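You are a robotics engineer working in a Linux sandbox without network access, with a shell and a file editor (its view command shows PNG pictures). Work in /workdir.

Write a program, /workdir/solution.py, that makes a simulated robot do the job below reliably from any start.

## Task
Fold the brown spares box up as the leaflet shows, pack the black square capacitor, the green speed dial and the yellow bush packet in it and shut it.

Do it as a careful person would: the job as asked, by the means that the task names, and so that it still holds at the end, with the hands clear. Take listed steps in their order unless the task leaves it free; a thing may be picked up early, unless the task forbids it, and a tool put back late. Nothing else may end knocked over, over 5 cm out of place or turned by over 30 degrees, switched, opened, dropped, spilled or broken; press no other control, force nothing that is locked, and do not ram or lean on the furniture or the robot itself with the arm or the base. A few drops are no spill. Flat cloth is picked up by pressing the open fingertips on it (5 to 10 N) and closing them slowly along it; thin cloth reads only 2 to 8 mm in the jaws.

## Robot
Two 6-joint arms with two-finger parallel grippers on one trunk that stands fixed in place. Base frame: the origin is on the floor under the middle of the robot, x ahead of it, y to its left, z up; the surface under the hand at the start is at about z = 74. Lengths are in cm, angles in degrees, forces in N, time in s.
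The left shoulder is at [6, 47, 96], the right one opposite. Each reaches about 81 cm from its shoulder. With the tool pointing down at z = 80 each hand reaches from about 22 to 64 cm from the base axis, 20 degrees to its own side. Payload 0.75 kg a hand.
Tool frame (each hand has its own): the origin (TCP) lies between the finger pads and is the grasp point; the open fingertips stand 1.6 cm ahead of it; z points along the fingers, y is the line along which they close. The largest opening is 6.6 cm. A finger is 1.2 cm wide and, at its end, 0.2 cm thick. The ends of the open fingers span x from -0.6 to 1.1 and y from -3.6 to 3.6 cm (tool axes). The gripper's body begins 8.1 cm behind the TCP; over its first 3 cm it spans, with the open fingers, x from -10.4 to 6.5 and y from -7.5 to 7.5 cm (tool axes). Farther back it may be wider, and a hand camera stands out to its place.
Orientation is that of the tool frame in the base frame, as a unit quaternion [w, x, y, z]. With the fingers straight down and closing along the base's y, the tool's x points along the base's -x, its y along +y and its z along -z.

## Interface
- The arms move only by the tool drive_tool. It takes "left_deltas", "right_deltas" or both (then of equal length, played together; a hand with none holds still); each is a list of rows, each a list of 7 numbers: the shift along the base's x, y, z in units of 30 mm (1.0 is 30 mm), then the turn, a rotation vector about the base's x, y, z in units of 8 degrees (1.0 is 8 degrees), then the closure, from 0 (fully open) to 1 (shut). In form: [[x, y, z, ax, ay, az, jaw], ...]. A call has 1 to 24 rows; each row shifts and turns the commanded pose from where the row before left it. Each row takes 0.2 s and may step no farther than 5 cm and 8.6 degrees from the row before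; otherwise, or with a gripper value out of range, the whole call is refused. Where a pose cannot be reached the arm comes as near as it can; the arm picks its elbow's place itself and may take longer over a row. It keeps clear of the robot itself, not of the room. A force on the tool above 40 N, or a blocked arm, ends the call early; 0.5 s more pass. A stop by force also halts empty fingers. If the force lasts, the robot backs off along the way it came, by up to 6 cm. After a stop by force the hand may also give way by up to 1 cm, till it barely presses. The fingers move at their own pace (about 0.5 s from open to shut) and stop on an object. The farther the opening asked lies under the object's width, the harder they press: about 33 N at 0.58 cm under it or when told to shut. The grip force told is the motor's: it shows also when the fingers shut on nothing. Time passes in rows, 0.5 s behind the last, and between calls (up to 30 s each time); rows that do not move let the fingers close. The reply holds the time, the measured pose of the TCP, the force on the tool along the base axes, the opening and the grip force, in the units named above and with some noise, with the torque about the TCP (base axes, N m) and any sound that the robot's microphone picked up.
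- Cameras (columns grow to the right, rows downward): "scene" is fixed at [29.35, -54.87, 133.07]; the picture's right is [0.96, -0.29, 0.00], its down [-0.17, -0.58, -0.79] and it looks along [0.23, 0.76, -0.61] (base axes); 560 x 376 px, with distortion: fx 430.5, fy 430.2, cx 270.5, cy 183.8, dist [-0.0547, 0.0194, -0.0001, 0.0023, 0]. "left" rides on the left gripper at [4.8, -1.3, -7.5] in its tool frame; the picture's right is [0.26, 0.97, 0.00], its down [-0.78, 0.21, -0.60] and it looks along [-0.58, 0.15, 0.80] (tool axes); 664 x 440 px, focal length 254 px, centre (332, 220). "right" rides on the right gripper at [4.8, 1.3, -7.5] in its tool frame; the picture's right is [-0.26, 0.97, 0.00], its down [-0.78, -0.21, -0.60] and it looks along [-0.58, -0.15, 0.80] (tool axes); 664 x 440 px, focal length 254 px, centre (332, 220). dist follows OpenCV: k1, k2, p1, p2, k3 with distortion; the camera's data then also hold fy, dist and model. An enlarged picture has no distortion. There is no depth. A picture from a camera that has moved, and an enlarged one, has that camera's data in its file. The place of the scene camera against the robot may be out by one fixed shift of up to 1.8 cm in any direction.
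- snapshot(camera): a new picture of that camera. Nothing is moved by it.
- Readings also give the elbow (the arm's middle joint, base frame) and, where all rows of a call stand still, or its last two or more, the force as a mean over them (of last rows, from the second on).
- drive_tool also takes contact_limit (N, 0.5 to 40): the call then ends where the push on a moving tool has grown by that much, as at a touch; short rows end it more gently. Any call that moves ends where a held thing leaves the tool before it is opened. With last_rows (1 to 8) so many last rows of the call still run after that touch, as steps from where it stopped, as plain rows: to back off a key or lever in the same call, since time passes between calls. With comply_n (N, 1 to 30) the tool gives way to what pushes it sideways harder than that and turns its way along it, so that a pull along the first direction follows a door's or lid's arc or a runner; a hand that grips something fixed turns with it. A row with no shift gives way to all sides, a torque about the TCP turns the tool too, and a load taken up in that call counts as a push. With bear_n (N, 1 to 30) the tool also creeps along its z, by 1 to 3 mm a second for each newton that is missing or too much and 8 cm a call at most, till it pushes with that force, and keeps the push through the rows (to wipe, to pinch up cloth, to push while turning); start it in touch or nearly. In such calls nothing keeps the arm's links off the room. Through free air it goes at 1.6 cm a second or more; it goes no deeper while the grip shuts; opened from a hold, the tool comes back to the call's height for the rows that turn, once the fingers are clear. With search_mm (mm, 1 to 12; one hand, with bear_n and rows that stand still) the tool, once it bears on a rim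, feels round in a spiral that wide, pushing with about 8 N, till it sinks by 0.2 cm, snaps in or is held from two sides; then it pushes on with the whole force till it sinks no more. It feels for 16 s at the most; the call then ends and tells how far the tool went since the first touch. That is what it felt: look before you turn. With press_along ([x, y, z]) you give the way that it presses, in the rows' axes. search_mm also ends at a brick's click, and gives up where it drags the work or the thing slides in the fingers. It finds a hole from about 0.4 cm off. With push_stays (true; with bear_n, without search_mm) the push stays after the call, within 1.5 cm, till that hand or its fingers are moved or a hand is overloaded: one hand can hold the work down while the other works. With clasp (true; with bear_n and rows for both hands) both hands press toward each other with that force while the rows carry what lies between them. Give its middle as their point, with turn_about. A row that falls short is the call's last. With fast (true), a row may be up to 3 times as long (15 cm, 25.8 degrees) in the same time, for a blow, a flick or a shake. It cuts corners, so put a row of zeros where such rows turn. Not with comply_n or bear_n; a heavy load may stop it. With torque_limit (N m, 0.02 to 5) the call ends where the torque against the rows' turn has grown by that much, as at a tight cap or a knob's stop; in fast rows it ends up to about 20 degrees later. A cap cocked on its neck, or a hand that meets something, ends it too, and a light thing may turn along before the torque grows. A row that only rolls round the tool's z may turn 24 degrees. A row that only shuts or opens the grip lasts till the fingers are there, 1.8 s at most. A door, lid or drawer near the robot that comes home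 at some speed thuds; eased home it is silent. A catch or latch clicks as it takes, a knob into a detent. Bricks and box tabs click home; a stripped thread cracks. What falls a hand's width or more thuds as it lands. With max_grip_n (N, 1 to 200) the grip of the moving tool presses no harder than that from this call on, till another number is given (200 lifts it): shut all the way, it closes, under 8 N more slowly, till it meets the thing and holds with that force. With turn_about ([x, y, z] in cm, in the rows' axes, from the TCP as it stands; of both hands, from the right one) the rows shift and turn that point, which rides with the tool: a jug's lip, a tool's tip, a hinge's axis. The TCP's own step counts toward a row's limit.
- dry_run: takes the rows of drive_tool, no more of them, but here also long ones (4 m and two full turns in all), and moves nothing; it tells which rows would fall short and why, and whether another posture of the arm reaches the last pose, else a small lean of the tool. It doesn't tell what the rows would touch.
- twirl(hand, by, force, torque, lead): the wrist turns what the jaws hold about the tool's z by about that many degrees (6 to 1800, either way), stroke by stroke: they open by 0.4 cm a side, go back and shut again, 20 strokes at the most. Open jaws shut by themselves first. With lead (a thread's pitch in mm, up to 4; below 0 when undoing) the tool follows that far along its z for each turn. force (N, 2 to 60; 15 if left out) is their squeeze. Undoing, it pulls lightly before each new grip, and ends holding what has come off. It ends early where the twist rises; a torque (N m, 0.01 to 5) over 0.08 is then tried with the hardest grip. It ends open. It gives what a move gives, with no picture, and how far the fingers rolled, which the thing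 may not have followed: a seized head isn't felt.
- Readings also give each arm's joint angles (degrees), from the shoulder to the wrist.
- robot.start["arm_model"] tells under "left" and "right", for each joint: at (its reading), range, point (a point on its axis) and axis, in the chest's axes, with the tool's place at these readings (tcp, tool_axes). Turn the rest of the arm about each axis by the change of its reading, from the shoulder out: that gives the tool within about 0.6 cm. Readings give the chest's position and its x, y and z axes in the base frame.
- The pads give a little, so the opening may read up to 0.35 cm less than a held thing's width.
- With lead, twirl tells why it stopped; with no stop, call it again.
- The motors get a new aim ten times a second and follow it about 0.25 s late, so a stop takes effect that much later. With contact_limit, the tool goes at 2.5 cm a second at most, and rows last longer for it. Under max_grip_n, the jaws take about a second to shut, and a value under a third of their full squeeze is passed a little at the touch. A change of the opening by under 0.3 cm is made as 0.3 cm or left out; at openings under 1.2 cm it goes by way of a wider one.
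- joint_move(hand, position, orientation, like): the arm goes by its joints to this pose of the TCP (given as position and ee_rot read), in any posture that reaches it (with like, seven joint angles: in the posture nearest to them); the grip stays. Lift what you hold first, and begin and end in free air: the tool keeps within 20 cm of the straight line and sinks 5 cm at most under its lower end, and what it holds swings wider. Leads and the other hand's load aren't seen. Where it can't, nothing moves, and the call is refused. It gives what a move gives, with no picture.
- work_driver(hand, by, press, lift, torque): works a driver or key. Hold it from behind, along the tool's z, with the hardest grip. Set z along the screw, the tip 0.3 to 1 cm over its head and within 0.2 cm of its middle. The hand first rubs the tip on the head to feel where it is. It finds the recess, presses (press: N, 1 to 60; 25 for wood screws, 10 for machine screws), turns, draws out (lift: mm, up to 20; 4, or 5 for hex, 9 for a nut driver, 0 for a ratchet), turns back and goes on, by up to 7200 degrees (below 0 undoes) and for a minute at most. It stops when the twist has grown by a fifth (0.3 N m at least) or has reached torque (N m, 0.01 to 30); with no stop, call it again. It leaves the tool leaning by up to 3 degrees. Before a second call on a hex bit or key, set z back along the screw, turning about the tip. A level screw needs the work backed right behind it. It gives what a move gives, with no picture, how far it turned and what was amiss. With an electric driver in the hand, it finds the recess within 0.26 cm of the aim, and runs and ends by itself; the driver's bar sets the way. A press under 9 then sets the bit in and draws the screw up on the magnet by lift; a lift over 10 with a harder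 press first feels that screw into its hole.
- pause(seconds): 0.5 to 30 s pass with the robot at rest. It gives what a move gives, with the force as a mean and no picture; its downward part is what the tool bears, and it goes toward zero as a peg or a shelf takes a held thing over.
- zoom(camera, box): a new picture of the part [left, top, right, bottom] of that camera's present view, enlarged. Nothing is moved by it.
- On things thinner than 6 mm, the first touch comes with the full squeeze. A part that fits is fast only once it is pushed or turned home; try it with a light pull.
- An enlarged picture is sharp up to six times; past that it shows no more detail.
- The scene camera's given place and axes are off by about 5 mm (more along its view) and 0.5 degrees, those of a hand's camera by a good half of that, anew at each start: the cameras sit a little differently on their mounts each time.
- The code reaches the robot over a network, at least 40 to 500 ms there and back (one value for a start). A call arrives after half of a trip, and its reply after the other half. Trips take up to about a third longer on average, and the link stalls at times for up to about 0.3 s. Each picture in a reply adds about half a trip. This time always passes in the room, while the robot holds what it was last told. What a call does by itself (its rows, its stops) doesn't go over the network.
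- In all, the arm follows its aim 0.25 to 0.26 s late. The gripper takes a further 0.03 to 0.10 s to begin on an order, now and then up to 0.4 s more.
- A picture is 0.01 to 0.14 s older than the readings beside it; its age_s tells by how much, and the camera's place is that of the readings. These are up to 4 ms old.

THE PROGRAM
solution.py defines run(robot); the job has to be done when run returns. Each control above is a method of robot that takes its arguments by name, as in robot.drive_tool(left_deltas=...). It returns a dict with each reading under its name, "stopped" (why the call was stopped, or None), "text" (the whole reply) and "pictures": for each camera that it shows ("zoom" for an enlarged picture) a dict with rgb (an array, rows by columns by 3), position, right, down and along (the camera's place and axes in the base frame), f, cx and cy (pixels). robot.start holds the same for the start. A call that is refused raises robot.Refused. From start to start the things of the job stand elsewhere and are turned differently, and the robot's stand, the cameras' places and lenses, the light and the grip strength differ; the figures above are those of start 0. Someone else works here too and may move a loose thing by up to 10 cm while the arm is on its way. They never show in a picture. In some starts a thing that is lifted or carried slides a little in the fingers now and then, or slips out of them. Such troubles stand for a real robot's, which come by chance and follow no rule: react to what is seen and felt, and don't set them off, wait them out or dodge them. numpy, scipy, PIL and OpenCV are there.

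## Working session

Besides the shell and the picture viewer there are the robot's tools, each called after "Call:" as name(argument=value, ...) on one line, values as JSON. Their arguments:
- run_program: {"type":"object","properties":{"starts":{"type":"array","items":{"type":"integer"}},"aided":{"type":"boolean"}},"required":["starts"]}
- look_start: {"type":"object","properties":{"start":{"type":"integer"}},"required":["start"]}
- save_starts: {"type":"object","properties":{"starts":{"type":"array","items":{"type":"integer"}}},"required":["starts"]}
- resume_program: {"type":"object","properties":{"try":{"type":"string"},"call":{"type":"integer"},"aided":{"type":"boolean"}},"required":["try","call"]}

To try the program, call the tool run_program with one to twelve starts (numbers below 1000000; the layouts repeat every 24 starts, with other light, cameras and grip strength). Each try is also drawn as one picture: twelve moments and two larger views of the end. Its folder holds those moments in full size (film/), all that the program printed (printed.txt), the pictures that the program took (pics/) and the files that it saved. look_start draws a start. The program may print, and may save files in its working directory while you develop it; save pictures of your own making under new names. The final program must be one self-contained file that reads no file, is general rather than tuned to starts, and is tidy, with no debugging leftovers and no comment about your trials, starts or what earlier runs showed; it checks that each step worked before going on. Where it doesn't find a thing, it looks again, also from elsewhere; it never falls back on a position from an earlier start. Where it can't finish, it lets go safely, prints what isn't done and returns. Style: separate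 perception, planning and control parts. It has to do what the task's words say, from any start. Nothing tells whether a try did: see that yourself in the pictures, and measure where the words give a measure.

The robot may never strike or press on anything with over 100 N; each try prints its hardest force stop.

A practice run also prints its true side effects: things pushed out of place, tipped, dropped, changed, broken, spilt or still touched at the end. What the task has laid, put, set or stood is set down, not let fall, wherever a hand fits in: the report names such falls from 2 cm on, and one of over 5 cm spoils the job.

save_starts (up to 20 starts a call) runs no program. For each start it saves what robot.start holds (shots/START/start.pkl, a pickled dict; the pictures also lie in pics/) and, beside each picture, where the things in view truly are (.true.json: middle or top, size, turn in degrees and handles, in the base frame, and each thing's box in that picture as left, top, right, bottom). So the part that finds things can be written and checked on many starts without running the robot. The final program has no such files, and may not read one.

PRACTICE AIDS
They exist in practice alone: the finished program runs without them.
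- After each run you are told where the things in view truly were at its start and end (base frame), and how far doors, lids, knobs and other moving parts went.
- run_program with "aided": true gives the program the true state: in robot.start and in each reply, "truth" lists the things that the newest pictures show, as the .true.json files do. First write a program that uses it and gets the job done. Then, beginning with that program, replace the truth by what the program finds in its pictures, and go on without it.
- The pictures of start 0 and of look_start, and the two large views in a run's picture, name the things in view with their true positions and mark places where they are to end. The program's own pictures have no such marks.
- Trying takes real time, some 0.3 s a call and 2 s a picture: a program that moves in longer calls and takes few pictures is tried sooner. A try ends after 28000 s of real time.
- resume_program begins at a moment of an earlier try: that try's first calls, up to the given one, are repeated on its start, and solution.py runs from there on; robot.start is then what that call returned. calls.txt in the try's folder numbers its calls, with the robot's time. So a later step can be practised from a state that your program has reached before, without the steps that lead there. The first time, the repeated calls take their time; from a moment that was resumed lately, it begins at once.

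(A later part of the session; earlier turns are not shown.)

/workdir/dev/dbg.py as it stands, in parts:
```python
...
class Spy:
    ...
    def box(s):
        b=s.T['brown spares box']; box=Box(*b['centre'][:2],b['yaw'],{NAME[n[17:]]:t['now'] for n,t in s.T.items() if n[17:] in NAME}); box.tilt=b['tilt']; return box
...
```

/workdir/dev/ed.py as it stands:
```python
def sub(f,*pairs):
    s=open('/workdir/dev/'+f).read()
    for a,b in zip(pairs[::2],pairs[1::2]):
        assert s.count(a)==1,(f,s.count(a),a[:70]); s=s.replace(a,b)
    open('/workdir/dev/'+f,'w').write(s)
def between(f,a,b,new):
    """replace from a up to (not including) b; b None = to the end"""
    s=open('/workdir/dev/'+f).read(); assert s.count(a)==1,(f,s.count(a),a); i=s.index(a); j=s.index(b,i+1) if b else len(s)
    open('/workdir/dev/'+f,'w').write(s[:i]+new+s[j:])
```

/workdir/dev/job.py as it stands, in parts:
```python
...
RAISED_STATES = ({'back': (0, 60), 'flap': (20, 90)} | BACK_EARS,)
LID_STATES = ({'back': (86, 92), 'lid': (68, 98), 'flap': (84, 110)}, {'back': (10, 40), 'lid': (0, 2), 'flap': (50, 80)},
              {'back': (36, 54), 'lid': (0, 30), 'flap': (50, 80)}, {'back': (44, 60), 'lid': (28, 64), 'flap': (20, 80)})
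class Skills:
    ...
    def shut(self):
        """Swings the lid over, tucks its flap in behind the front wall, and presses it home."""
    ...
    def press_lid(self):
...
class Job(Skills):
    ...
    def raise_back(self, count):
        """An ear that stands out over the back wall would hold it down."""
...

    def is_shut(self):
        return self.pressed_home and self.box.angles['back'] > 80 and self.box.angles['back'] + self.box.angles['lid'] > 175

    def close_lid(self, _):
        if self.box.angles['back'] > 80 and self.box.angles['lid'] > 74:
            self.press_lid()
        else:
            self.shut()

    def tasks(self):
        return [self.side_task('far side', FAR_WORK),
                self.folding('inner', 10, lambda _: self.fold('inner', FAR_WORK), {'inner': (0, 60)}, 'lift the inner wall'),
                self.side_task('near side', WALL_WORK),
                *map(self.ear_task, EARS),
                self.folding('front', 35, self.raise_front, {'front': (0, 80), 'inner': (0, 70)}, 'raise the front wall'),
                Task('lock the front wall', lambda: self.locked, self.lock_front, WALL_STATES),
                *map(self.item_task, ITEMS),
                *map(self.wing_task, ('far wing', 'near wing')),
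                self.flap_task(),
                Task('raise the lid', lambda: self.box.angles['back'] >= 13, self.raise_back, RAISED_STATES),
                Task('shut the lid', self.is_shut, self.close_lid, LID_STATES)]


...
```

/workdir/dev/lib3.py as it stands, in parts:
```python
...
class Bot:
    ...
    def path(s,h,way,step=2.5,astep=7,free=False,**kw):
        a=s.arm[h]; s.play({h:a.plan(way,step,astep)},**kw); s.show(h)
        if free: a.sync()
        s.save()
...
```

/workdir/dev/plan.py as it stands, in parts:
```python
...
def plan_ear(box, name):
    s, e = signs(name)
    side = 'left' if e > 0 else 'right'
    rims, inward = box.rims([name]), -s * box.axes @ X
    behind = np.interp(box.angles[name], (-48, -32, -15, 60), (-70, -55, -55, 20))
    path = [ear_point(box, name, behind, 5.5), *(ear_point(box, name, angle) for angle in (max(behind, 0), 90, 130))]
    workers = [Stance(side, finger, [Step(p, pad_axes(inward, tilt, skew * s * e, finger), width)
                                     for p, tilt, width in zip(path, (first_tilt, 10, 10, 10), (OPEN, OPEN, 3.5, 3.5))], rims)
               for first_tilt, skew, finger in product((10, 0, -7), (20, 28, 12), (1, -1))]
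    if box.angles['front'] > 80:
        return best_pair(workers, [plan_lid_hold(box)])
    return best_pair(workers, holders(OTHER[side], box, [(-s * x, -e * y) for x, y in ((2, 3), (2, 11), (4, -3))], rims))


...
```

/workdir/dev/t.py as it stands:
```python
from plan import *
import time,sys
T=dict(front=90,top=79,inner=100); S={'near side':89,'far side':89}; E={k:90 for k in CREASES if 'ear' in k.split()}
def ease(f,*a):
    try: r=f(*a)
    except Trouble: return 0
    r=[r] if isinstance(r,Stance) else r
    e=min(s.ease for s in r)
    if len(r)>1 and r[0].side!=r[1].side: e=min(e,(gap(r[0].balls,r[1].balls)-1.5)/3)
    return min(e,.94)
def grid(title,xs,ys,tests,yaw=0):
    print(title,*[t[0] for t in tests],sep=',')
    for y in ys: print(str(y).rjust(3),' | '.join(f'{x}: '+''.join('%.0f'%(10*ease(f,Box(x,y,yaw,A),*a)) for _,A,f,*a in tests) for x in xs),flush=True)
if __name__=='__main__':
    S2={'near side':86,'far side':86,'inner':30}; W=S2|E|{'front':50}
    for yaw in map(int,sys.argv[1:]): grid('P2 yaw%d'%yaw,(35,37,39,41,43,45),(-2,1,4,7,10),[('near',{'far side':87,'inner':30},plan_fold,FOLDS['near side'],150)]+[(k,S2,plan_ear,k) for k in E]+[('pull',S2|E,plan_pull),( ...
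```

```bash
cd /workdir/dev; python - <<'E'
from ed import *
sub('plan.py',"product((10, 0, -7), (20, 28, 12)","product((10, 0), (20, 28, 12)")
sub('job.py',"""    def close_lid(self, _):
        if self.box.angles['back'] > 80 and self.box.angles['lid'] > 74:
            self.press_lid()
        else:
            self.shut()
""","""    def close_lid(self, count):
        if self.box.angles['back'] > 80 and self.box.angles['lid'] > 74:
            self.press_lid()
        elif self.is_raised():
            self.shut()
        else:
            self.raise_back(count)
""","""    def is_shut(self):
""","""    def is_raised(self):
        return self.box.angles['back'] >= 13

    def is_shut(self):
""","lambda: self.box.angles['back'] >= 13, self.raise_back","self.is_raised, self.raise_back",
"{'back': (10, 40), 'lid': (0, 2)","{'back': (0, 40), 'lid': (0, 2)")
E
python - <<'E'
import sys; sys.path.insert(0,'/workdir/dev')
from t import *
from dbg import desc
A=T|S|E|{'far wing':96,'near wing':96,'flap':70}
for yaw in (-7,-2,2): grid('yaw%d'%yaw,(38.5,40,42),(-6,-4,-2),[('lift',A,plan_lift)],yaw)
E
./stub
```

```text
yaw-7,lift
 -6 38.5: 9 | 40: 9 | 42: 8
 -4 38.5: 9 | 40: 9 | 42: 9
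 -2 38.5: 9 | 40: 9 | 42: 9
yaw-2,lift
 -6 38.5: 7 | 40: 9 | 42: 8
 -4 38.5: 9 | 40: 9 | 42: 9
 -2 38.5: 9 | 40: 9 | 42: 9
yaw2,lift
 -6 38.5: 9 | 40: 9 | 42: 9
 -4 38.5: 9 | 40: 9 | 42: 9
 -2 38.5: 9 | 40: 9 | 42: 9
```

Call:
run_program(starts=[124,120,129,130,131,132,133,135,136,137,138,139], aided=true)

```text
start 124: the program ran to its end; ended at 1466 s after 964 calls; force stops 0; side effects: none; picture: runs/093_start124/film.png
truly, at the start (base frame, cm): brown spares box middle [42.4, 11.0, 74.1], turned 8.0 degrees; black square capacitor middle [62.6, 13.4, 74.9], turned 89.0 degrees; brown spares box inside top [42.4, 11.2, 74.3], turned 8.0 degrees; green speed dial middle [60.2, 21.8, 74.9], turned 168.0 degrees; yellow bush packet middle [60.8, -5.4, 74.9], turned 103.0 degrees; brown spares box left front ear middle [33.3, -1.1, 74.1], turned to -0.0 degrees (shut 90.0, open 0.0); brown spares box inner wall middle [44.8, -5.6, 74.1], turned to -0.0 degrees (shut 90.0, open 0.0); brown spares box wall top middle [44.4, -2.7, 74.1], turned to -0.0 degrees (shut 90.0, open 0.0); brown spares box front wall middle [44.0, 0.3, 74.1], turned to -0.0 degrees (shut 90.0, open 0.0); brown spares box lid middle [39.5, 31.9, 74.1], turned to 0.0 degrees (shut 90.0, open 0.0); brown spares box left side middle [31.7, 9.5, 74.1], turned to -0.0 degrees (shut 90.0, open 0.0); brown spares box left lid wing middle [29.8, 30.9, 74.1], turned to 0.0 degrees (shut 90.0, open 0.0); brown spares box lid flap middle [38.1, 41.7, 74.1], turned to 0.0 degrees (shut 90.0, open 0.0); brown spares box back wall middle [40.9, 21.7, 74.1], turned to -0.0 degrees (shut 90.0, open 0.0); brown spares box right lid wing middle [49.1, 33.6, 74.1], turned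 to 0.0 degrees (shut 90.0, open 0.0); brown spares box left back ear middle [30.2, 20.2, 74.1], turned to 0.0 degrees (shut 90.0, open 0.0)
truly, at the end (base frame, cm): brown spares box inside top [39.7, -4.6, 74.3], turned 1.0 degrees; brown spares box wall top middle [39.8, -12.6, 79.5], turned to 79.6 degrees (shut 90.0, open 0.0); brown spares box lid middle [39.7, -4.0, 79.1], turned to 94.7 degrees (shut 90.0, open 0.0); brown spares box inner wall middle [39.8, -12.2, 77.0], turned to 99.5 degrees (shut 90.0, open 0.0); brown spares box front wall middle [39.8, -12.9, 76.8], turned to 89.6 degrees (shut 90.0, open 0.0); brown spares box left lid wing middle [32.2, -4.4, 77.1], turned to 95.3 degrees (shut 90.0, open 0.0); brown spares box lid flap middle [39.8, -11.8, 76.6], turned to 85.1 degrees (shut 90.0, open 0.0); brown spares box left side middle [31.6, -4.9, 76.8], turned to 91.4 degrees (shut 90.0, open 0.0); brown spares box back wall middle [39.5, 3.5, 76.8], turned to 87.8 degrees (shut 90.0, open 0.0); brown spares box right side middle [47.8, -4.6, 76.8], turned to 89.7 degrees (shut 90.0, open 0.0); small folded blue t-shirt middle [40.0, -32.0, 77.1], turned -89.0 degrees; small folded grey t-shirt middle [40.3, -31.6, 75.0], turned -91.0 degrees; leaflet middle [77.7, 14.0, 87.3], turned -90.0 degrees
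truly, parts that move: brown spares box left front ear turns from 90 (shut) to 0 (open) degrees: -0 at the start, -54.7 to 151.4 on the way, 89.6 at the end; brown spares box inner wall turns from 90 (shut) to 0 (open) degrees: -0 at the start, -0 to 139.1 on the way, 99.5 at the end; brown spares box wall top turns from 90 (shut) to 0 (open) degrees: -0 at the start, -2.7 to 79.9 on the way, 79.6 at the end; brown spares box front wall turns from 90 (shut) to 0 (open) degrees: -0 at the start, -0 to 90.6 on the way, 89.6 at the end; brown spares box lid turns from 90 (shut) to 0 (open) degrees: 0 at the start, -0.4 to 94.7 on the way, 94.7 at the end; brown spares box left side turns from 90 (shut) to 0 (open) degrees: -0 at the start, -0 to 153.6 on the way, 91.4 at the end; brown spares box left lid wing turns from 90 (shut) to 0 (open) degrees: 0 at the start, 0 to 172 on the way, 95.3 at the end; brown spares box lid flap turns from 90 (shut) to 0 (open) degrees: 0 at the start, 0 to 138.3 on the way, 85.1 at the end

start 120: the program ran to its end; ended at 1505 s after 918 calls; force stops 0; side effects: none; picture: runs/093_start120/film.png
truly, at the start (base frame, cm): brown spares box middle [37.1, 3.4, 74.1], turned -4.0 degrees; brown spares box inside top [37.1, 3.6, 74.3], turned -4.0 degrees; green speed dial middle [56.0, 27.1, 74.9], turned 176.0 degrees; brown spares box lid flap middle [39.0, 34.3, 74.1], turned to 0.0 degrees (shut 90.0, open 0.0); brown spares box front wall middle [36.4, -7.4, 74.1], turned to -0.0 degrees (shut 90.0, open 0.0); brown spares box wall top middle [36.2, -10.4, 74.1], turned to -0.0 degrees (shut 90.0, open 0.0); brown spares box inner wall middle [36.1, -13.3, 74.1], turned to 0.0 degrees (shut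 90.0, open 0.0); brown spares box lid middle [38.4, 24.5, 74.1], turned to 0.0 degrees (shut 90.0, open 0.0); brown spares box right lid wing middle [48.2, 24.2, 74.1], turned to 0.0 degrees (shut 90.0, open 0.0); brown spares box left front ear middle [25.7, -6.6, 74.1], turned to -0.0 degrees (shut 90.0, open 0.0); brown spares box right front ear middle [47.2, -8.0, 74.1], turned to -0.0 degrees (shut 90.0, open 0.0); brown spares box left side middle [26.3, 4.1, 74.1], turned to -0.0 degrees (shut 90.0, open 0.0); brown spares box left lid wing middle [28.7, 25.4, 74.1], turned to 0.0 degrees (shut 90.0, open 0.0); brown spares box right side middle [47.9, 2.8, 74.1], turned to -0.0 degrees (shut 90.0, open 0.0); brown spares box back wall middle [37.8, 14.2, 74.1], turned to -0.0 degrees (shut 90.0, open 0.0); brown spares box right back ear middle [48.5, 13.5, 74.1], turned to 0.0 degrees (shut 90.0, open 0.0)
truly, at the end (base frame, cm): brown spares box inside top [41.6, -4.7, 74.3], turned 0.0 degrees; brown spares box wall top middle [41.6, -12.7, 79.5], turned to 79.1 degrees (shut 90.0, open 0.0); brown spares box lid middle [41.6, -4.2, 79.1], turned to 94.7 degrees (shut 90.0, open 0.0); brown spares box inner wall middle [41.6, -12.4, 77.0], turned to 100.0 degrees (shut 90.0, open 0.0); brown spares box left lid wing middle [34.1, -4.4, 77.1], turned to 95.3 degrees (shut 90.0, open 0.0); brown spares box front wall middle [41.6, -13.1, 76.8], turned to 89.6 degrees (shut 90.0, open 0.0); brown spares box left side middle [33.5, -4.9, 76.8], turned to 91.4 degrees (shut 90.0, open 0.0); brown spares box lid flap middle [41.6, -11.9, 76.6], turned to 85.1 degrees (shut 90.0, open 0.0); brown spares box back wall middle [41.6, 3.4, 76.8], turned to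 87.8 degrees (shut 90.0, open 0.0); brown spares box right side middle [49.8, -4.9, 76.8], turned to 89.7 degrees (shut 90.0, open 0.0); small folded blue t-shirt middle [40.0, -32.0, 77.1], turned -89.0 degrees; small folded grey t-shirt middle [40.3, -31.6, 75.0], turned -91.0 degrees; leaflet middle [77.7, 14.0, 87.3], turned -90.0 degrees
truly, parts that move: brown spares box lid flap turns from 90 (shut) to 0 (open) degrees: 0 at the start, 0 to 131.3 on the way, 85.1 at the end; brown spares box front wall turns from 90 (shut) to 0 (open) degrees: -0 at the start, -0 to 90.5 on the way, 89.6 at the end; brown spares box wall top turns from 90 (shut) to 0 (open) degrees: -0 at the start, -2.5 to 79.4 on the way, 79.1 at the end; brown spares box inner wall turns from 90 (shut) to 0 (open) degrees: 0 at the start, 0 to 134 on the way, 100 at the end; brown spares box lid turns from 90 (shut) to 0 (open) degrees: 0 at the start, -0.4 to 94.7 on the way, 94.7 at the end; brown spares box right lid wing turns from 90 (shut) to 0 (open) degrees: 0 at the start, 0 to 172 on the way, 95.6 at the end; brown spares box left front ear turns from 90 (shut) to 0 (open) degrees: -0 at the start, -48.8 to 151.2 on the way, 89.6 at the end; brown spares box right front ear turns from 90 (shut) to 0 (open) degrees: -0 at the start, -27 to 137 on the way, 89.6 at the end

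start 129: the program ran to its end; ended at 704 s after 471 calls; force stops 0; side effects: none; picture: runs/093_start129/film.png
truly, at the start (base frame, cm): brown spares box middle [41.0, 11.5, 74.1], turned 18.0 degrees; black square capacitor middle [57.9, 25.3, 74.9], turned -60.0 degrees; brown spares box inside top [41.0, 11.6, 74.3], turned 18.0 degrees; green speed dial middle [62.0, 13.5, 74.9], turned 118.0 degrees; yellow bush packet middle [59.8, -6.4, 74.9], turned 172.0 degrees; brown spares box right lid wing middle [43.5, 34.9, 74.1], turned to 0.0 degrees (shut 90.0, open 0.0); brown spares box right back ear middle [47.9, 25.1, 74.1], turned to 0.0 degrees (shut 90.0, open 0.0); brown spares box lid middle [34.4, 31.5, 74.1], turned to 0.0 degrees (shut 90.0, open 0.0); long spacer middle [36.8, 56.5, 78.6], turned 90.0 degrees; brown spares box lid flap middle [31.3, 40.9, 74.1], turned to 0.0 degrees (shut 90.0, open 0.0); brown spares box left front ear middle [34.2, -2.1, 74.1], turned to -0.0 degrees (shut 90.0, open 0.0); brown spares box back wall middle [37.6, 21.7, 74.1], turned to -0.0 degrees (shut 90.0, open 0.0); brown spares box left side middle [30.8, 8.1, 74.1], turned to -0.0 degrees (shut 90.0, open 0.0); long spacer middle [36.8, 61.5, 78.6], turned 90.0 degrees; small round capacitor middle [49.8, 60.5, 76.0], turned -90.0 degrees; brass thumb nut middle [31.8, 56.5, 75.5], turned 90.0 degrees
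truly, at the end (base frame, cm): brown spares box middle [44.1, 11.7, 74.2], turned 2.0 degrees; black square capacitor middle [57.9, 25.3, 74.9], turned -60.0 degrees; brown spares box inside top [44.1, 11.9, 74.3], turned 2.0 degrees; green speed dial middle [62.0, 13.5, 74.9], turned 118.0 degrees; yellow bush packet middle [59.8, -6.4, 74.9], turned 172.0 degrees; brown spares box inner wall middle [44.7, -1.1, 81.1], turned to 26.2 degrees (shut 90.0, open 0.0); brown spares box left front ear middle [38.7, 3.6, 77.3], turned to 89.1 degrees (shut 90.0, open 0.0); brown spares box wall top middle [44.6, -0.2, 78.3], turned to 1.4 degrees (shut 90.0, open 0.0); brown spares box left side middle [35.5, 11.4, 76.8], turned to 79.1 degrees (shut 90.0, open 0.0); brown spares box front wall middle [44.5, 1.8, 76.1], turned to 47.6 degrees (shut 90.0, open 0.0); brown spares box right back ear middle [49.3, 19.7, 77.1], turned to 91.0 degrees (shut 90.0, open 0.0); brown spares box left back ear middle [38.0, 19.3, 77.3], turned to 89.5 degrees (shut 90.0, open 0.0); brown spares box right front ear middle [50.0, 3.8, 77.1], turned to 83.3 degrees (shut 90.0, open 0.0); brown spares box lid middle [43.2, 32.8, 74.1], turned to 0.0 degrees (shut 90.0, open 0.0); brown spares box back wall middle [43.6, 22.6, 74.1], turned to -0.0 degrees (shut 90.0, open 0.0); brown spares box right lid wing middle [52.9, 33.6, 74.2], turned to 0.1 degrees (shut 90.0, open 0.0)
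truly, parts that move: brown spares box right lid wing turns from 90 (shut) to 0 (open) degrees: 0 at the start, 0 to 0.1 on the way, 0.1 at the end; brown spares box right back ear turns from 90 (shut) to 0 (open) degrees: 0 at the start, -24.3 to 153.7 on the way, 91 at the end; brown spares box lid turns from 90 (shut) to 0 (open) degrees: 0 at the start, -0.2 to 0.1 on the way, 0 at the end; brown spares box lid flap turns from 90 (shut) to 0 (open) degrees: 0 at the start, 0 to 0 on the way, 0 at the end; brown spares box left front ear turns from 90 (shut) to 0 (open) degrees: -0 at the start, -37.9 to 151.8 on the way, 89.1 at the end; brown spares box back wall turns from 90 (shut) to 0 (open) degrees: -0 at the start, -1.1 to -0 on the way, -0 at the end; brown spares box left side turns from 90 (shut) to 0 (open) degrees: -0 at the start, -0 to 149.1 on the way, 79.1 at the end; brown spares box front wall turns from 90 (shut) to 0 (open) degrees: -0 at the start, -0 to 84.9 on the way, 47.6 at the end

start 130: the program ran to its end; ended at 1503 s after 985 calls; force stops 0; side effects: none; picture: runs/093_start130/film.png
truly, at the start (base frame, cm): brown spares box middle [41.6, 16.0, 74.1], turned -23.0 degrees; black square capacitor middle [64.7, 25.6, 74.9], turned 84.0 degrees; brown spares box inside top [41.7, 16.2, 74.3], turned -23.0 degrees; green speed dial middle [61.8, 10.0, 74.9], turned -155.0 degrees; yellow bush packet middle [63.3, -2.4, 74.9], turned 51.0 degrees; brown spares box left back ear middle [35.9, 30.1, 74.1], turned to 0.0 degrees (shut 90.0, open 0.0); brown spares box inner wall middle [35.1, 0.6, 74.1], turned to -0.0 degrees (shut 90.0, open 0.0); brown spares box back wall middle [45.8, 26.0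, 74.1], turned to -0.0 degrees (shut 90.0, open 0.0); brown spares box left side middle [31.7, 20.2, 74.1], turned to -0.0 degrees (shut 90.0, open 0.0); brown spares box wall top middle [36.2, 3.3, 74.1], turned to -0.0 degrees (shut 90.0, open 0.0); brown spares box front wall middle [37.4, 6.0, 74.1], turned to -0.0 degrees (shut 90.0, open 0.0); brown spares box left lid wing middle [41.0, 39.6, 74.1], turned to 0.0 degrees (shut 90.0, open 0.0); brown spares box lid middle [49.9, 35.5, 74.1], turned to 0.0 degrees (shut 90.0, open 0.0); brown spares box right front ear middle [47.4, 1.9, 74.1], turned to -0.0 degrees (shut 90.0, open 0.0); brown spares box right back ear middle [55.8, 21.7, 74.1], turned to 0.0 degrees (shut 90.0, open 0.0); brown spares box left front ear middle [27.5, 10.3, 74.1], turned to -0.0 degrees (shut 90.0, open 0.0)
truly, at the end (base frame, cm): brown spares box middle [41.2, -4.7, 74.1], turned 3.0 degrees; brown spares box inside top [41.2, -4.5, 74.3], turned 3.0 degrees; brown spares box wall top middle [41.6, -12.5, 79.5], turned to 79.9 degrees (shut 90.0, open 0.0); brown spares box lid middle [41.2, -4.0, 79.1], turned to 94.6 degrees (shut 90.0, open 0.0); brown spares box left lid wing middle [33.7, -4.7, 77.1], turned to 94.7 degrees (shut 90.0, open 0.0); brown spares box inner wall middle [41.6, -12.2, 77.0], turned to 99.2 degrees (shut 90.0, open 0.0); brown spares box left side middle [33.1, -5.1, 76.8], turned to 91.4 degrees (shut 90.0, open 0.0); brown spares box front wall middle [41.6, -12.9, 76.8], turned to 89.6 degrees (shut 90.0, open 0.0); brown spares box lid flap middle [41.6, -11.7, 76.6], turned to 85.2 degrees (shut 90.0, open 0.0); brown spares box back wall middle [40.8, 3.5, 76.8], turned to 87.8 degrees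 (shut 90.0, open 0.0); brown spares box right side middle [49.4, -4.3, 76.8], turned to 89.7 degrees (shut 90.0, open 0.0); small folded blue t-shirt middle [45.0, -32.0, 77.1], turned -89.0 degrees; small folded grey t-shirt middle [45.3, -31.5, 75.0], turned -91.0 degrees; leaflet middle [82.3, 13.3, 87.3], turned -90.0 degrees
truly, parts that move: brown spares box left back ear turns from 90 (shut) to 0 (open) degrees: 0 at the start, -57.6 to 154 on the way, 89.6 at the end; brown spares box inner wall turns from 90 (shut) to 0 (open) degrees: -0 at the start, -0 to 129.8 on the way, 99.2 at the end; brown spares box back wall turns from 90 (shut) to 0 (open) degrees: -0 at the start, -1.2 to 90.5 on the way, 87.8 at the end; brown spares box left side turns from 90 (shut) to 0 (open) degrees: -0 at the start, -0 to 154.5 on the way, 91.4 at the end; brown spares box wall top turns from 90 (shut) to 0 (open) degrees: -0 at the start, -3 to 80.2 on the way, 79.9 at the end; brown spares box front wall turns from 90 (shut) to 0 (open) degrees: -0 at the start, -0 to 90.5 on the way, 89.6 at the end; brown spares box left lid wing turns from 90 (shut) to 0 (open) degrees: 0 at the start, 0 to 172 on the way, 94.7 at the end; brown spares box lid turns from 90 (shut) to 0 (open) degrees: 0 at the start, -0.4 to 94.6 on the way, 94.6 at the end

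start 131: the program ran to its end; ended at 1455 s after 940 calls; force stops 0; side effects: none; picture: runs/093_start131/film.png
truly, at the start (base frame, cm): brown spares box middle [38.7, 7.9, 74.1], turned 12.0 degrees; black square capacitor middle [61.2, 13.5, 74.9], turned 157.0 degrees; brown spares box inside top [38.7, 8.1, 74.3], turned 12.0 degrees; green speed dial middle [62.4, 24.7, 74.9], turned -31.0 degrees; yellow bush packet middle [59.1, -2.9, 74.9], turned 77.0 degrees; brown spares box back wall middle [36.5, 18.5, 74.1], turned to -0.0 degrees (shut 90.0, open 0.0); brown spares box left front ear middle [30.4, -4.9, 74.1], turned to -0.0 degrees (shut 90.0, open 0.0); brown spares box lid middle [34.4, 28.6, 74.1], turned to 0.0 degrees (shut 90.0, open 0.0); brown spares box left side middle [28.2, 5.6, 74.1], turned to -0.0 degrees (shut 90.0, open 0.0); brown spares box left back ear middle [26.0, 16.2, 74.1], turned to 0.0 degrees (shut 90.0, open 0.0); brown spares box left lid wing middle [24.8, 26.9, 74.1], turned to 0.0 degrees (shut 90.0, open 0.0); brown spares box right back ear middle [47.1, 20.6, 74.1], turned to 0.0 degrees (shut 90.0, open 0.0); brown spares box right lid wing middle [43.8, 30.9, 74.1], turned to 0.0 degrees (shut 90.0, open 0.0); brown spares box front wall middle [41.0, -2.7, 74.1], turned to -0.0 degrees (shut 90.0, open 0.0); brown spares box wall top middle [41.6, -5.6, 74.1], turned to -0.0 degrees (shut 90.0, open 0.0); brown spares box inner wall middle [42.2, -8.5, 74.1], turned to -0.0 degrees (shut 90.0, open 0.0)
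truly, at the end (base frame, cm): brown spares box inside top [41.5, -3.8, 74.3], turned 0.0 degrees; brown spares box wall top middle [41.5, -11.8, 79.5], turned to 80.5 degrees (shut 90.0, open 0.0); brown spares box lid middle [41.5, -3.2, 79.1], turned to 94.7 degrees (shut 90.0, open 0.0); brown spares box inner wall middle [41.5, -11.4, 76.9], turned to 98.6 degrees (shut 90.0, open 0.0); brown spares box front wall middle [41.5, -12.1, 76.8], turned to 89.6 degrees (shut 90.0, open 0.0); brown spares box left lid wing middle [33.9, -3.5, 77.1], turned to 92.2 degrees (shut 90.0, open 0.0); brown spares box lid flap middle [41.5, -11.0, 76.6], turned to 85.1 degrees (shut 90.0, open 0.0); brown spares box left side middle [33.4, -4.0, 76.8], turned to 91.4 degrees (shut 90.0, open 0.0); brown spares box back wall middle [41.5, 4.3, 76.8], turned to 87.8 degrees (shut 90.0, open 0.0); brown spares box right side middle [49.7, -3.9, 76.8], turned to 89.7 degrees (shut 90.0, open 0.0); small folded blue t-shirt middle [45.0, -37.0, 77.1], turned -89.0 degrees; small folded grey t-shirt middle [45.3, -36.5, 75.0], turned -91.0 degrees; leaflet middle [78.8, 10.1, 87.3], turned -94.0 degrees
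truly, parts that move: brown spares box back wall turns from 90 (shut) to 0 (open) degrees: -0 at the start, -0.9 to 90.5 on the way, 87.8 at the end; brown spares box left front ear turns from 90 (shut) to 0 (open) degrees: -0 at the start, -30.8 to 151.8 on the way, 89.6 at the end; brown spares box lid turns from 90 (shut) to 0 (open) degrees: 0 at the start, -0.4 to 94.7 on the way, 94.7 at the end; brown spares box left side turns from 90 (shut) to 0 (open) degrees: -0 at the start, -0 to 147.5 on the way, 91.4 at the end; brown spares box left back ear turns from 90 (shut) to 0 (open) degrees: 0 at the start, -30.7 to 150 on the way, 89.5 at the end; brown spares box left lid wing turns from 90 (shut) to 0 (open) degrees: 0 at the start, 0 to 168.2 on the way, 92.2 at the end; brown spares box right back ear turns from 90 (shut) to 0 (open) degrees: 0 at the start, -26.8 to 154.4 on the way, 89.5 at the end; brown spares box right lid wing turns from 90 (shut) to 0 (open) degrees: 0 at the start, 0 to 172 on the way, 94.8 at the end

start 132: the program ran to its end; ended at 1558 s after 951 calls; force stops 0; side effects: none; picture: runs/093_start132/film.png
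truly, at the start (base frame, cm): brown spares box middle [39.7, 0.5, 74.1], turned 10.0 degrees; black square capacitor middle [53.6, 21.4, 74.9], turned 83.0 degrees; brown spares box inside top [39.7, 0.7, 74.3], turned 10.0 degrees; green speed dial middle [59.1, 0.8, 74.9], turned -56.0 degrees; yellow bush packet middle [60.5, 26.8, 74.9], turned -5.0 degrees; brown spares box left front ear middle [30.9, -11.9, 74.1], turned to -0.0 degrees (shut 90.0, open 0.0); brown spares box front wall middle [41.6, -10.1, 74.1], turned to -0.0 degrees (shut 90.0, open 0.0); brown spares box wall top middle [42.1, -13.1, 74.1], turned to -0.0 degrees (shut 90.0, open 0.0); brown spares box inner wall middle [42.5, -16.0, 74.1], turned to -0.0 degrees (shut 90.0, open 0.0); brown spares box left side middle [29.1, -1.3, 74.1], turned to -0.0 degrees (shut 90.0, open 0.0); brown spares box lid flap middle [34.5, 31.1, 74.1], turned to 0.0 degrees (shut 90.0, open 0.0); brown spares box lid middle [36.2, 21.4, 74.1], turned to 0.0 degrees (shut 90.0, open 0.0); brown spares box left lid wing middle [26.5, 20.1, 74.1], turned to 0.0 degrees (shut 90.0, open 0.0); brown spares box right lid wing middle [45.7, 23.3, 74.1], turned to 0.0 degrees (shut 90.0, open 0.0); small folded blue t-shirt middle [40.0, -32.0, 77.1], turned -89.0 degrees; brown spares box back wall middle [37.9, 11.2, 74.1], turned to -0.0 degrees (shut 90.0, open 0.0)
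truly, at the end (base frame, cm): brown spares box middle [39.2, -5.7, 74.1], turned -5.0 degrees; brown spares box inside top [39.2, -5.5, 74.3], turned -5.0 degrees; brown spares box wall top middle [38.5, -13.5, 79.5], turned to 80.8 degrees (shut 90.0, open 0.0); brown spares box lid middle [39.3, -5.0, 79.2], turned to 94.3 degrees (shut 90.0, open 0.0); brown spares box inner wall middle [38.6, -13.1, 76.9], turned to 98.3 degrees (shut 90.0, open 0.0); brown spares box front wall middle [38.5, -13.9, 76.8], turned to 89.5 degrees (shut 90.0, open 0.0); brown spares box lid flap middle [38.6, -12.7, 76.7], turned to 85.5 degrees (shut 90.0, open 0.0); brown spares box left lid wing middle [31.8, -4.6, 77.1], turned to 95.5 degrees (shut 90.0, open 0.0); brown spares box left side middle [31.1, -5.0, 76.8], turned to 91.4 degrees (shut 90.0, open 0.0); brown spares box back wall middle [39.9, 2.5, 76.8], turned to 87.8 degrees (shut 90.0, open 0.0); brown spares box right side middle [47.3, -6.4, 76.8], turned to 90.2 degrees (shut 90.0, open 0.0); small folded blue t-shirt middle [40.0, -32.0, 77.1], turned -89.0 degrees; small folded grey t-shirt middle [40.3, -31.5, 75.0], turned -91.0 degrees; leaflet middle [78.0, 10.1, 87.3], turned -89.0 degrees
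truly, parts that move: brown spares box left front ear turns from 90 (shut) to 0 (open) degrees: -0 at the start, -50.6 to 150.9 on the way, 89.6 at the end; brown spares box front wall turns from 90 (shut) to 0 (open) degrees: -0 at the start, -0 to 90.5 on the way, 89.5 at the end; brown spares box wall top turns from 90 (shut) to 0 (open) degrees: -0 at the start, -1 to 81.1 on the way, 80.8 at the end; brown spares box inner wall turns from 90 (shut) to 0 (open) degrees: -0 at the start, -0 to 129.2 on the way, 98.3 at the end; brown spares box left side turns from 90 (shut) to 0 (open) degrees: -0 at the start, -0 to 152.4 on the way, 91.4 at the end; brown spares box lid flap turns from 90 (shut) to 0 (open) degrees: 0 at the start, 0 to 143.5 on the way, 85.5 at the end; brown spares box lid turns from 90 (shut) to 0 (open) degrees: 0 at the start, -0.4 to 94.3 on the way, 94.3 at the end; brown spares box left lid wing turns from 90 (shut) to 0 (open) degrees: 0 at the start, 0 to 172 on the way, 95.5 at the end

start 133: the program ran to its end; ended at 1460 s after 965 calls; force stops 0; side effects: none; picture: runs/093_start133/film.png
truly, at the start (base frame, cm): brown spares box middle [38.4, 10.4, 74.1], turned -6.0 degrees; black square capacitor middle [58.1, 14.9, 74.9], turned -168.0 degrees; brown spares box inside top [38.4, 10.6, 74.3], turned -6.0 degrees; green speed dial middle [56.4, -4.7, 74.9], turned 56.0 degrees; yellow bush packet middle [61.0, 5.1, 74.9], turned 3.0 degrees; brown spares box inner wall middle [36.5, -6.2, 74.1], turned to -0.0 degrees (shut 90.0, open 0.0); brown spares box wall top middle [36.8, -3.3, 74.1], turned to -0.0 degrees (shut 90.0, open 0.0); brown spares box back wall middle [39.6, 21.2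, 74.1], turned to -0.0 degrees (shut 90.0, open 0.0); brown spares box left back ear middle [28.8, 22.3, 74.1], turned to 0.0 degrees (shut 90.0, open 0.0); brown spares box front wall middle [37.2, -0.3, 74.1], turned to -0.0 degrees (shut 90.0, open 0.0); brown spares box left lid wing middle [31.1, 32.8, 74.1], turned to 0.0 degrees (shut 90.0, open 0.0); brown spares box lid middle [40.7, 31.4, 74.1], turned to 0.0 degrees (shut 90.0, open 0.0); brown spares box left front ear middle [26.4, 0.9, 74.1], turned to -0.0 degrees (shut 90.0, open 0.0); brown spares box left side middle [27.6, 11.6, 74.1], turned to -0.0 degrees (shut 90.0, open 0.0); brown spares box right front ear middle [47.9, -1.5, 74.1], turned to -0.0 degrees (shut 90.0, open 0.0); brown spares box right back ear middle [50.3, 19.9, 74.1], turned to 0.0 degrees (shut 90.0, open 0.0)
truly, at the end (base frame, cm): brown spares box inside top [42.3, -4.0, 74.3], turned 1.0 degrees; brown spares box wall top middle [42.4, -12.0, 79.5], turned to 80.9 degrees (shut 90.0, open 0.0); brown spares box lid middle [42.2, -3.5, 79.1], turned to 94.7 degrees (shut 90.0, open 0.0); brown spares box inner wall middle [42.4, -11.7, 76.9], turned to 98.2 degrees (shut 90.0, open 0.0); brown spares box left lid wing middle [34.5, -3.9, 77.1], turned to 89.8 degrees (shut 90.0, open 0.0); brown spares box front wall middle [42.4, -12.4, 76.8], turned to 89.5 degrees (shut 90.0, open 0.0); brown spares box left side middle [34.2, -4.4, 76.8], turned to 91.4 degrees (shut 90.0, open 0.0); brown spares box lid flap middle [42.4, -11.2, 76.6], turned to 85.1 degrees (shut 90.0, open 0.0); brown spares box back wall middle [42.1, 4.1, 76.8], turned to 87.8 degrees (shut 90.0, open 0.0); brown spares box right side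 middle [50.4, -4.0, 76.8], turned to 89.7 degrees (shut 90.0, open 0.0); small folded blue t-shirt middle [40.0, -32.0, 77.1], turned -89.0 degrees; small folded grey t-shirt middle [40.3, -31.6, 75.0], turned -91.0 degrees; leaflet middle [78.1, 14.9, 87.3], turned -90.0 degrees
truly, parts that move: brown spares box inner wall turns from 90 (shut) to 0 (open) degrees: -0 at the start, -0 to 132.1 on the way, 98.2 at the end; brown spares box wall top turns from 90 (shut) to 0 (open) degrees: -0 at the start, -1 to 81.1 on the way, 80.9 at the end; brown spares box back wall turns from 90 (shut) to 0 (open) degrees: -0 at the start, -1.6 to 90.5 on the way, 87.8 at the end; brown spares box left back ear turns from 90 (shut) to 0 (open) degrees: 0 at the start, -27.6 to 147.2 on the way, 89.5 at the end; brown spares box front wall turns from 90 (shut) to 0 (open) degrees: -0 at the start, -0 to 90.5 on the way, 89.5 at the end; brown spares box left lid wing turns from 90 (shut) to 0 (open) degrees: 0 at the start, 0 to 165.4 on the way, 89.8 at the end; brown spares box lid turns from 90 (shut) to 0 (open) degrees: 0 at the start, -0.5 to 94.7 on the way, 94.7 at the end; brown spares box left front ear turns from 90 (shut) to 0 (open) degrees: -0 at the start, -27.6 to 151.6 on the way, 89.6 at the end

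start 135: the program ran to its end; ended at 1353 s after 889 calls; force stops 0; side effects: none; picture: runs/093_start135/film.png
truly, at the start (base frame, cm): brown spares box middle [36.2, 13.9, 74.1], turned -3.0 degrees; black square capacitor middle [59.9, 21.8, 74.9], turned -24.0 degrees; brown spares box inside top [36.2, 14.1, 74.3], turned -3.0 degrees; green speed dial middle [61.3, 13.7, 74.9], turned 66.0 degrees; yellow bush packet middle [58.9, 0.2, 74.9], turned 102.0 degrees; brown spares box inner wall middle [35.2, -2.8, 74.1], turned to -0.0 degrees (shut 90.0, open 0.0); brown spares box wall top middle [35.4, 0.1, 74.1], turned to -0.0 degrees (shut 90.0, open 0.0); brown spares box front wall middle [35.6, 3.1, 74.1], turned to -0.0 degrees (shut 90.0, open 0.0); brown spares box left front ear middle [24.8, 3.8, 74.1], turned to -0.0 degrees (shut 90.0, open 0.0); brown spares box right front ear middle [46.3, 2.6, 74.1], turned to -0.0 degrees (shut 90.0, open 0.0); brown spares box back wall middle [36.8, 24.7, 74.1], turned to -0.0 degrees (shut 90.0, open 0.0); brown spares box lid middle [37.5, 35.0, 74.1], turned to 0.0 degrees (shut 90.0, open 0.0); brown spares box left lid wing middle [27.7, 35.9, 74.1], turned to 0.0 degrees (shut 90.0, open 0.0); brown spares box left back ear middle [26.1, 25.3, 74.1], turned to 0.0 degrees (shut 90.0, open 0.0); brown spares box left side middle [25.4, 14.6, 74.1], turned to -0.0 degrees (shut 90.0, open 0.0); brown spares box right side middle [47.0, 13.3, 74.1], turned to -0.0 degrees (shut 90.0, open 0.0)
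truly, at the end (base frame, cm): brown spares box middle [39.2, -5.3, 74.1], turned -1.0 degrees; brown spares box inside top [39.2, -5.2, 74.3], turned -1.0 degrees; brown spares box wall top middle [39.1, -13.2, 79.5], turned to 80.7 degrees (shut 90.0, open 0.0); brown spares box lid middle [39.2, -4.6, 79.1], turned to 94.5 degrees (shut 90.0, open 0.0); brown spares box inner wall middle [39.1, -12.8, 76.9], turned to 98.4 degrees (shut 90.0, open 0.0); brown spares box front wall middle [39.1, -13.5, 76.8], turned to 89.5 degrees (shut 90.0, open 0.0); brown spares box lid flap middle [39.1, -12.3, 76.6], turned to 85.3 degrees (shut 90.0, open 0.0); brown spares box left lid wing middle [31.6, -4.8, 77.1], turned to 95.1 degrees (shut 90.0, open 0.0); brown spares box left side middle [31.1, -5.3, 76.8], turned to 91.4 degrees (shut 90.0, open 0.0); brown spares box back wall middle [39.2, 2.9, 76.8], turned to 87.9 degrees (shut 90.0, open 0.0); brown spares box right side middle [47.3, -5.4, 76.8], turned to 89.8 degrees (shut 90.0, open 0.0); small folded blue t-shirt middle [40.0, -32.0, 77.1], turned -89.0 degrees; small folded grey t-shirt middle [40.3, -31.6, 75.0], turned -91.0 degrees; leaflet middle [77.8, 17.3, 87.3], turned -92.0 degrees
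truly, parts that move: brown spares box inner wall turns from 90 (shut) to 0 (open) degrees: -0 at the start, -0 to 123.1 on the way, 98.4 at the end; brown spares box wall top turns from 90 (shut) to 0 (open) degrees: -0 at the start, -1.8 to 80.9 on the way, 80.7 at the end; brown spares box front wall turns from 90 (shut) to 0 (open) degrees: -0 at the start, -0 to 90.5 on the way, 89.5 at the end; brown spares box left front ear turns from 90 (shut) to 0 (open) degrees: -0 at the start, -58.8 to 150.5 on the way, 89.6 at the end; brown spares box right front ear turns from 90 (shut) to 0 (open) degrees: -0 at the start, -23.8 to 140.2 on the way, 89.6 at the end; brown spares box back wall turns from 90 (shut) to 0 (open) degrees: -0 at the start, -1.5 to 90.6 on the way, 87.9 at the end; brown spares box lid turns from 90 (shut) to 0 (open) degrees: 0 at the start, -0.4 to 94.6 on the way, 94.5 at the end; brown spares box left lid wing turns from 90 (shut) to 0 (open) degrees: 0 at the start, 0 to 172 on the way, 95.1 at the end

start 136: the program ran to its end; ended at 1466 s after 889 calls; force stops 0; side effects: none; picture: runs/093_start136/film.png
truly, at the start (base frame, cm): brown spares box middle [39.3, 10.6, 74.1], turned -8.0 degrees; black square capacitor middle [61.5, 28.1, 74.9], turned 150.0 degrees; brown spares box inside top [39.3, 10.7, 74.3], turned -8.0 degrees; green speed dial middle [62.3, 6.1, 74.9], turned -37.0 degrees; yellow bush packet middle [58.2, -2.4, 74.9], turned 57.0 degrees; brown spares box lid middle [42.2, 31.5, 74.1], turned to 0.0 degrees (shut 90.0, open 0.0); brown spares box lid flap middle [43.5, 41.2, 74.1], turned to 0.0 degrees (shut 90.0, open 0.0); brown spares box right lid wing middle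 [51.9, 30.5, 74.1], turned to 0.0 degrees (shut 90.0, open 0.0); brown spares box left lid wing middle [32.6, 33.1, 74.1], turned to 0.0 degrees (shut 90.0, open 0.0); brown spares box back wall middle [40.8, 21.3, 74.1], turned to -0.0 degrees (shut 90.0, open 0.0); brown spares box left front ear middle [27.1, 1.4, 74.1], turned to -0.0 degrees (shut 90.0, open 0.0); long spacer middle [36.8, 56.5, 78.6], turned 90.0 degrees; brown spares box right back ear middle [51.5, 19.7, 74.1], turned to 0.0 degrees (shut 90.0, open 0.0); brown spares box wall top middle [37.4, -3.1, 74.1], turned to -0.0 degrees (shut 90.0, open 0.0); brown spares box inner wall middle [37.0, -6.0, 74.1], turned to -0.0 degrees (shut 90.0, open 0.0); brown spares box front wall middle [37.8, -0.2, 74.1], turned to -0.0 degrees (shut 90.0, open 0.0)
truly, at the end (base frame, cm): brown spares box middle [40.7, -4.9, 74.1], turned 1.0 degrees; brown spares box inside top [40.7, -4.7, 74.3], turned 1.0 degrees; brown spares box wall top middle [40.8, -12.8, 79.5], turned to 79.1 degrees (shut 90.0, open 0.0); brown spares box lid middle [40.7, -4.2, 79.2], turned to 94.0 degrees (shut 90.0, open 0.0); brown spares box inner wall middle [40.8, -12.4, 77.0], turned to 99.9 degrees (shut 90.0, open 0.0); brown spares box front wall middle [40.8, -13.1, 76.8], turned to 89.6 degrees (shut 90.0, open 0.0); brown spares box lid flap middle [40.8, -11.9, 76.8], turned to 85.8 degrees (shut 90.0, open 0.0); brown spares box left lid wing middle [33.2, -4.6, 77.2], turned to 94.5 degrees (shut 90.0, open 0.0); brown spares box left side middle [32.6, -5.0, 76.8], turned to 91.4 degrees (shut 90.0, open 0.0); brown spares box back wall middle [40.6, 3.4, 76.8], turned to 87.7 degrees (shut 90.0, open 0.0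); brown spares box right side middle [48.9, -4.8, 76.8], turned to 89.7 degrees (shut 90.0, open 0.0); small folded blue t-shirt middle [40.0, -32.0, 77.1], turned -89.0 degrees; small folded grey t-shirt middle [40.3, -31.5, 75.0], turned -91.0 degrees; leaflet middle [77.1, 12.0, 87.3], turned -90.0 degrees
truly, parts that move: brown spares box lid turns from 90 (shut) to 0 (open) degrees: 0 at the start, -0.4 to 94.2 on the way, 94 at the end; brown spares box lid flap turns from 90 (shut) to 0 (open) degrees: 0 at the start, 0 to 136.9 on the way, 85.8 at the end; brown spares box right lid wing turns from 90 (shut) to 0 (open) degrees: 0 at the start, 0 to 172 on the way, 95.5 at the end; brown spares box left lid wing turns from 90 (shut) to 0 (open) degrees: 0 at the start, 0 to 172 on the way, 94.5 at the end; brown spares box back wall turns from 90 (shut) to 0 (open) degrees: -0 at the start, -1.5 to 90.5 on the way, 87.7 at the end; brown spares box left front ear turns from 90 (shut) to 0 (open) degrees: -0 at the start, -39.9 to 152 on the way, 89.6 at the end; brown spares box right back ear turns from 90 (shut) to 0 (open) degrees: 0 at the start, -30.9 to 152 on the way, 89.5 at the end; brown spares box wall top turns from 90 (shut) to 0 (open) degrees: -0 at the start, -3.9 to 79.3 on the way, 79.1 at the end

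start 137: the program ran to its end; ended at 1472 s after 927 calls; force stops 0; side effects: none; picture: runs/093_start137/film.png
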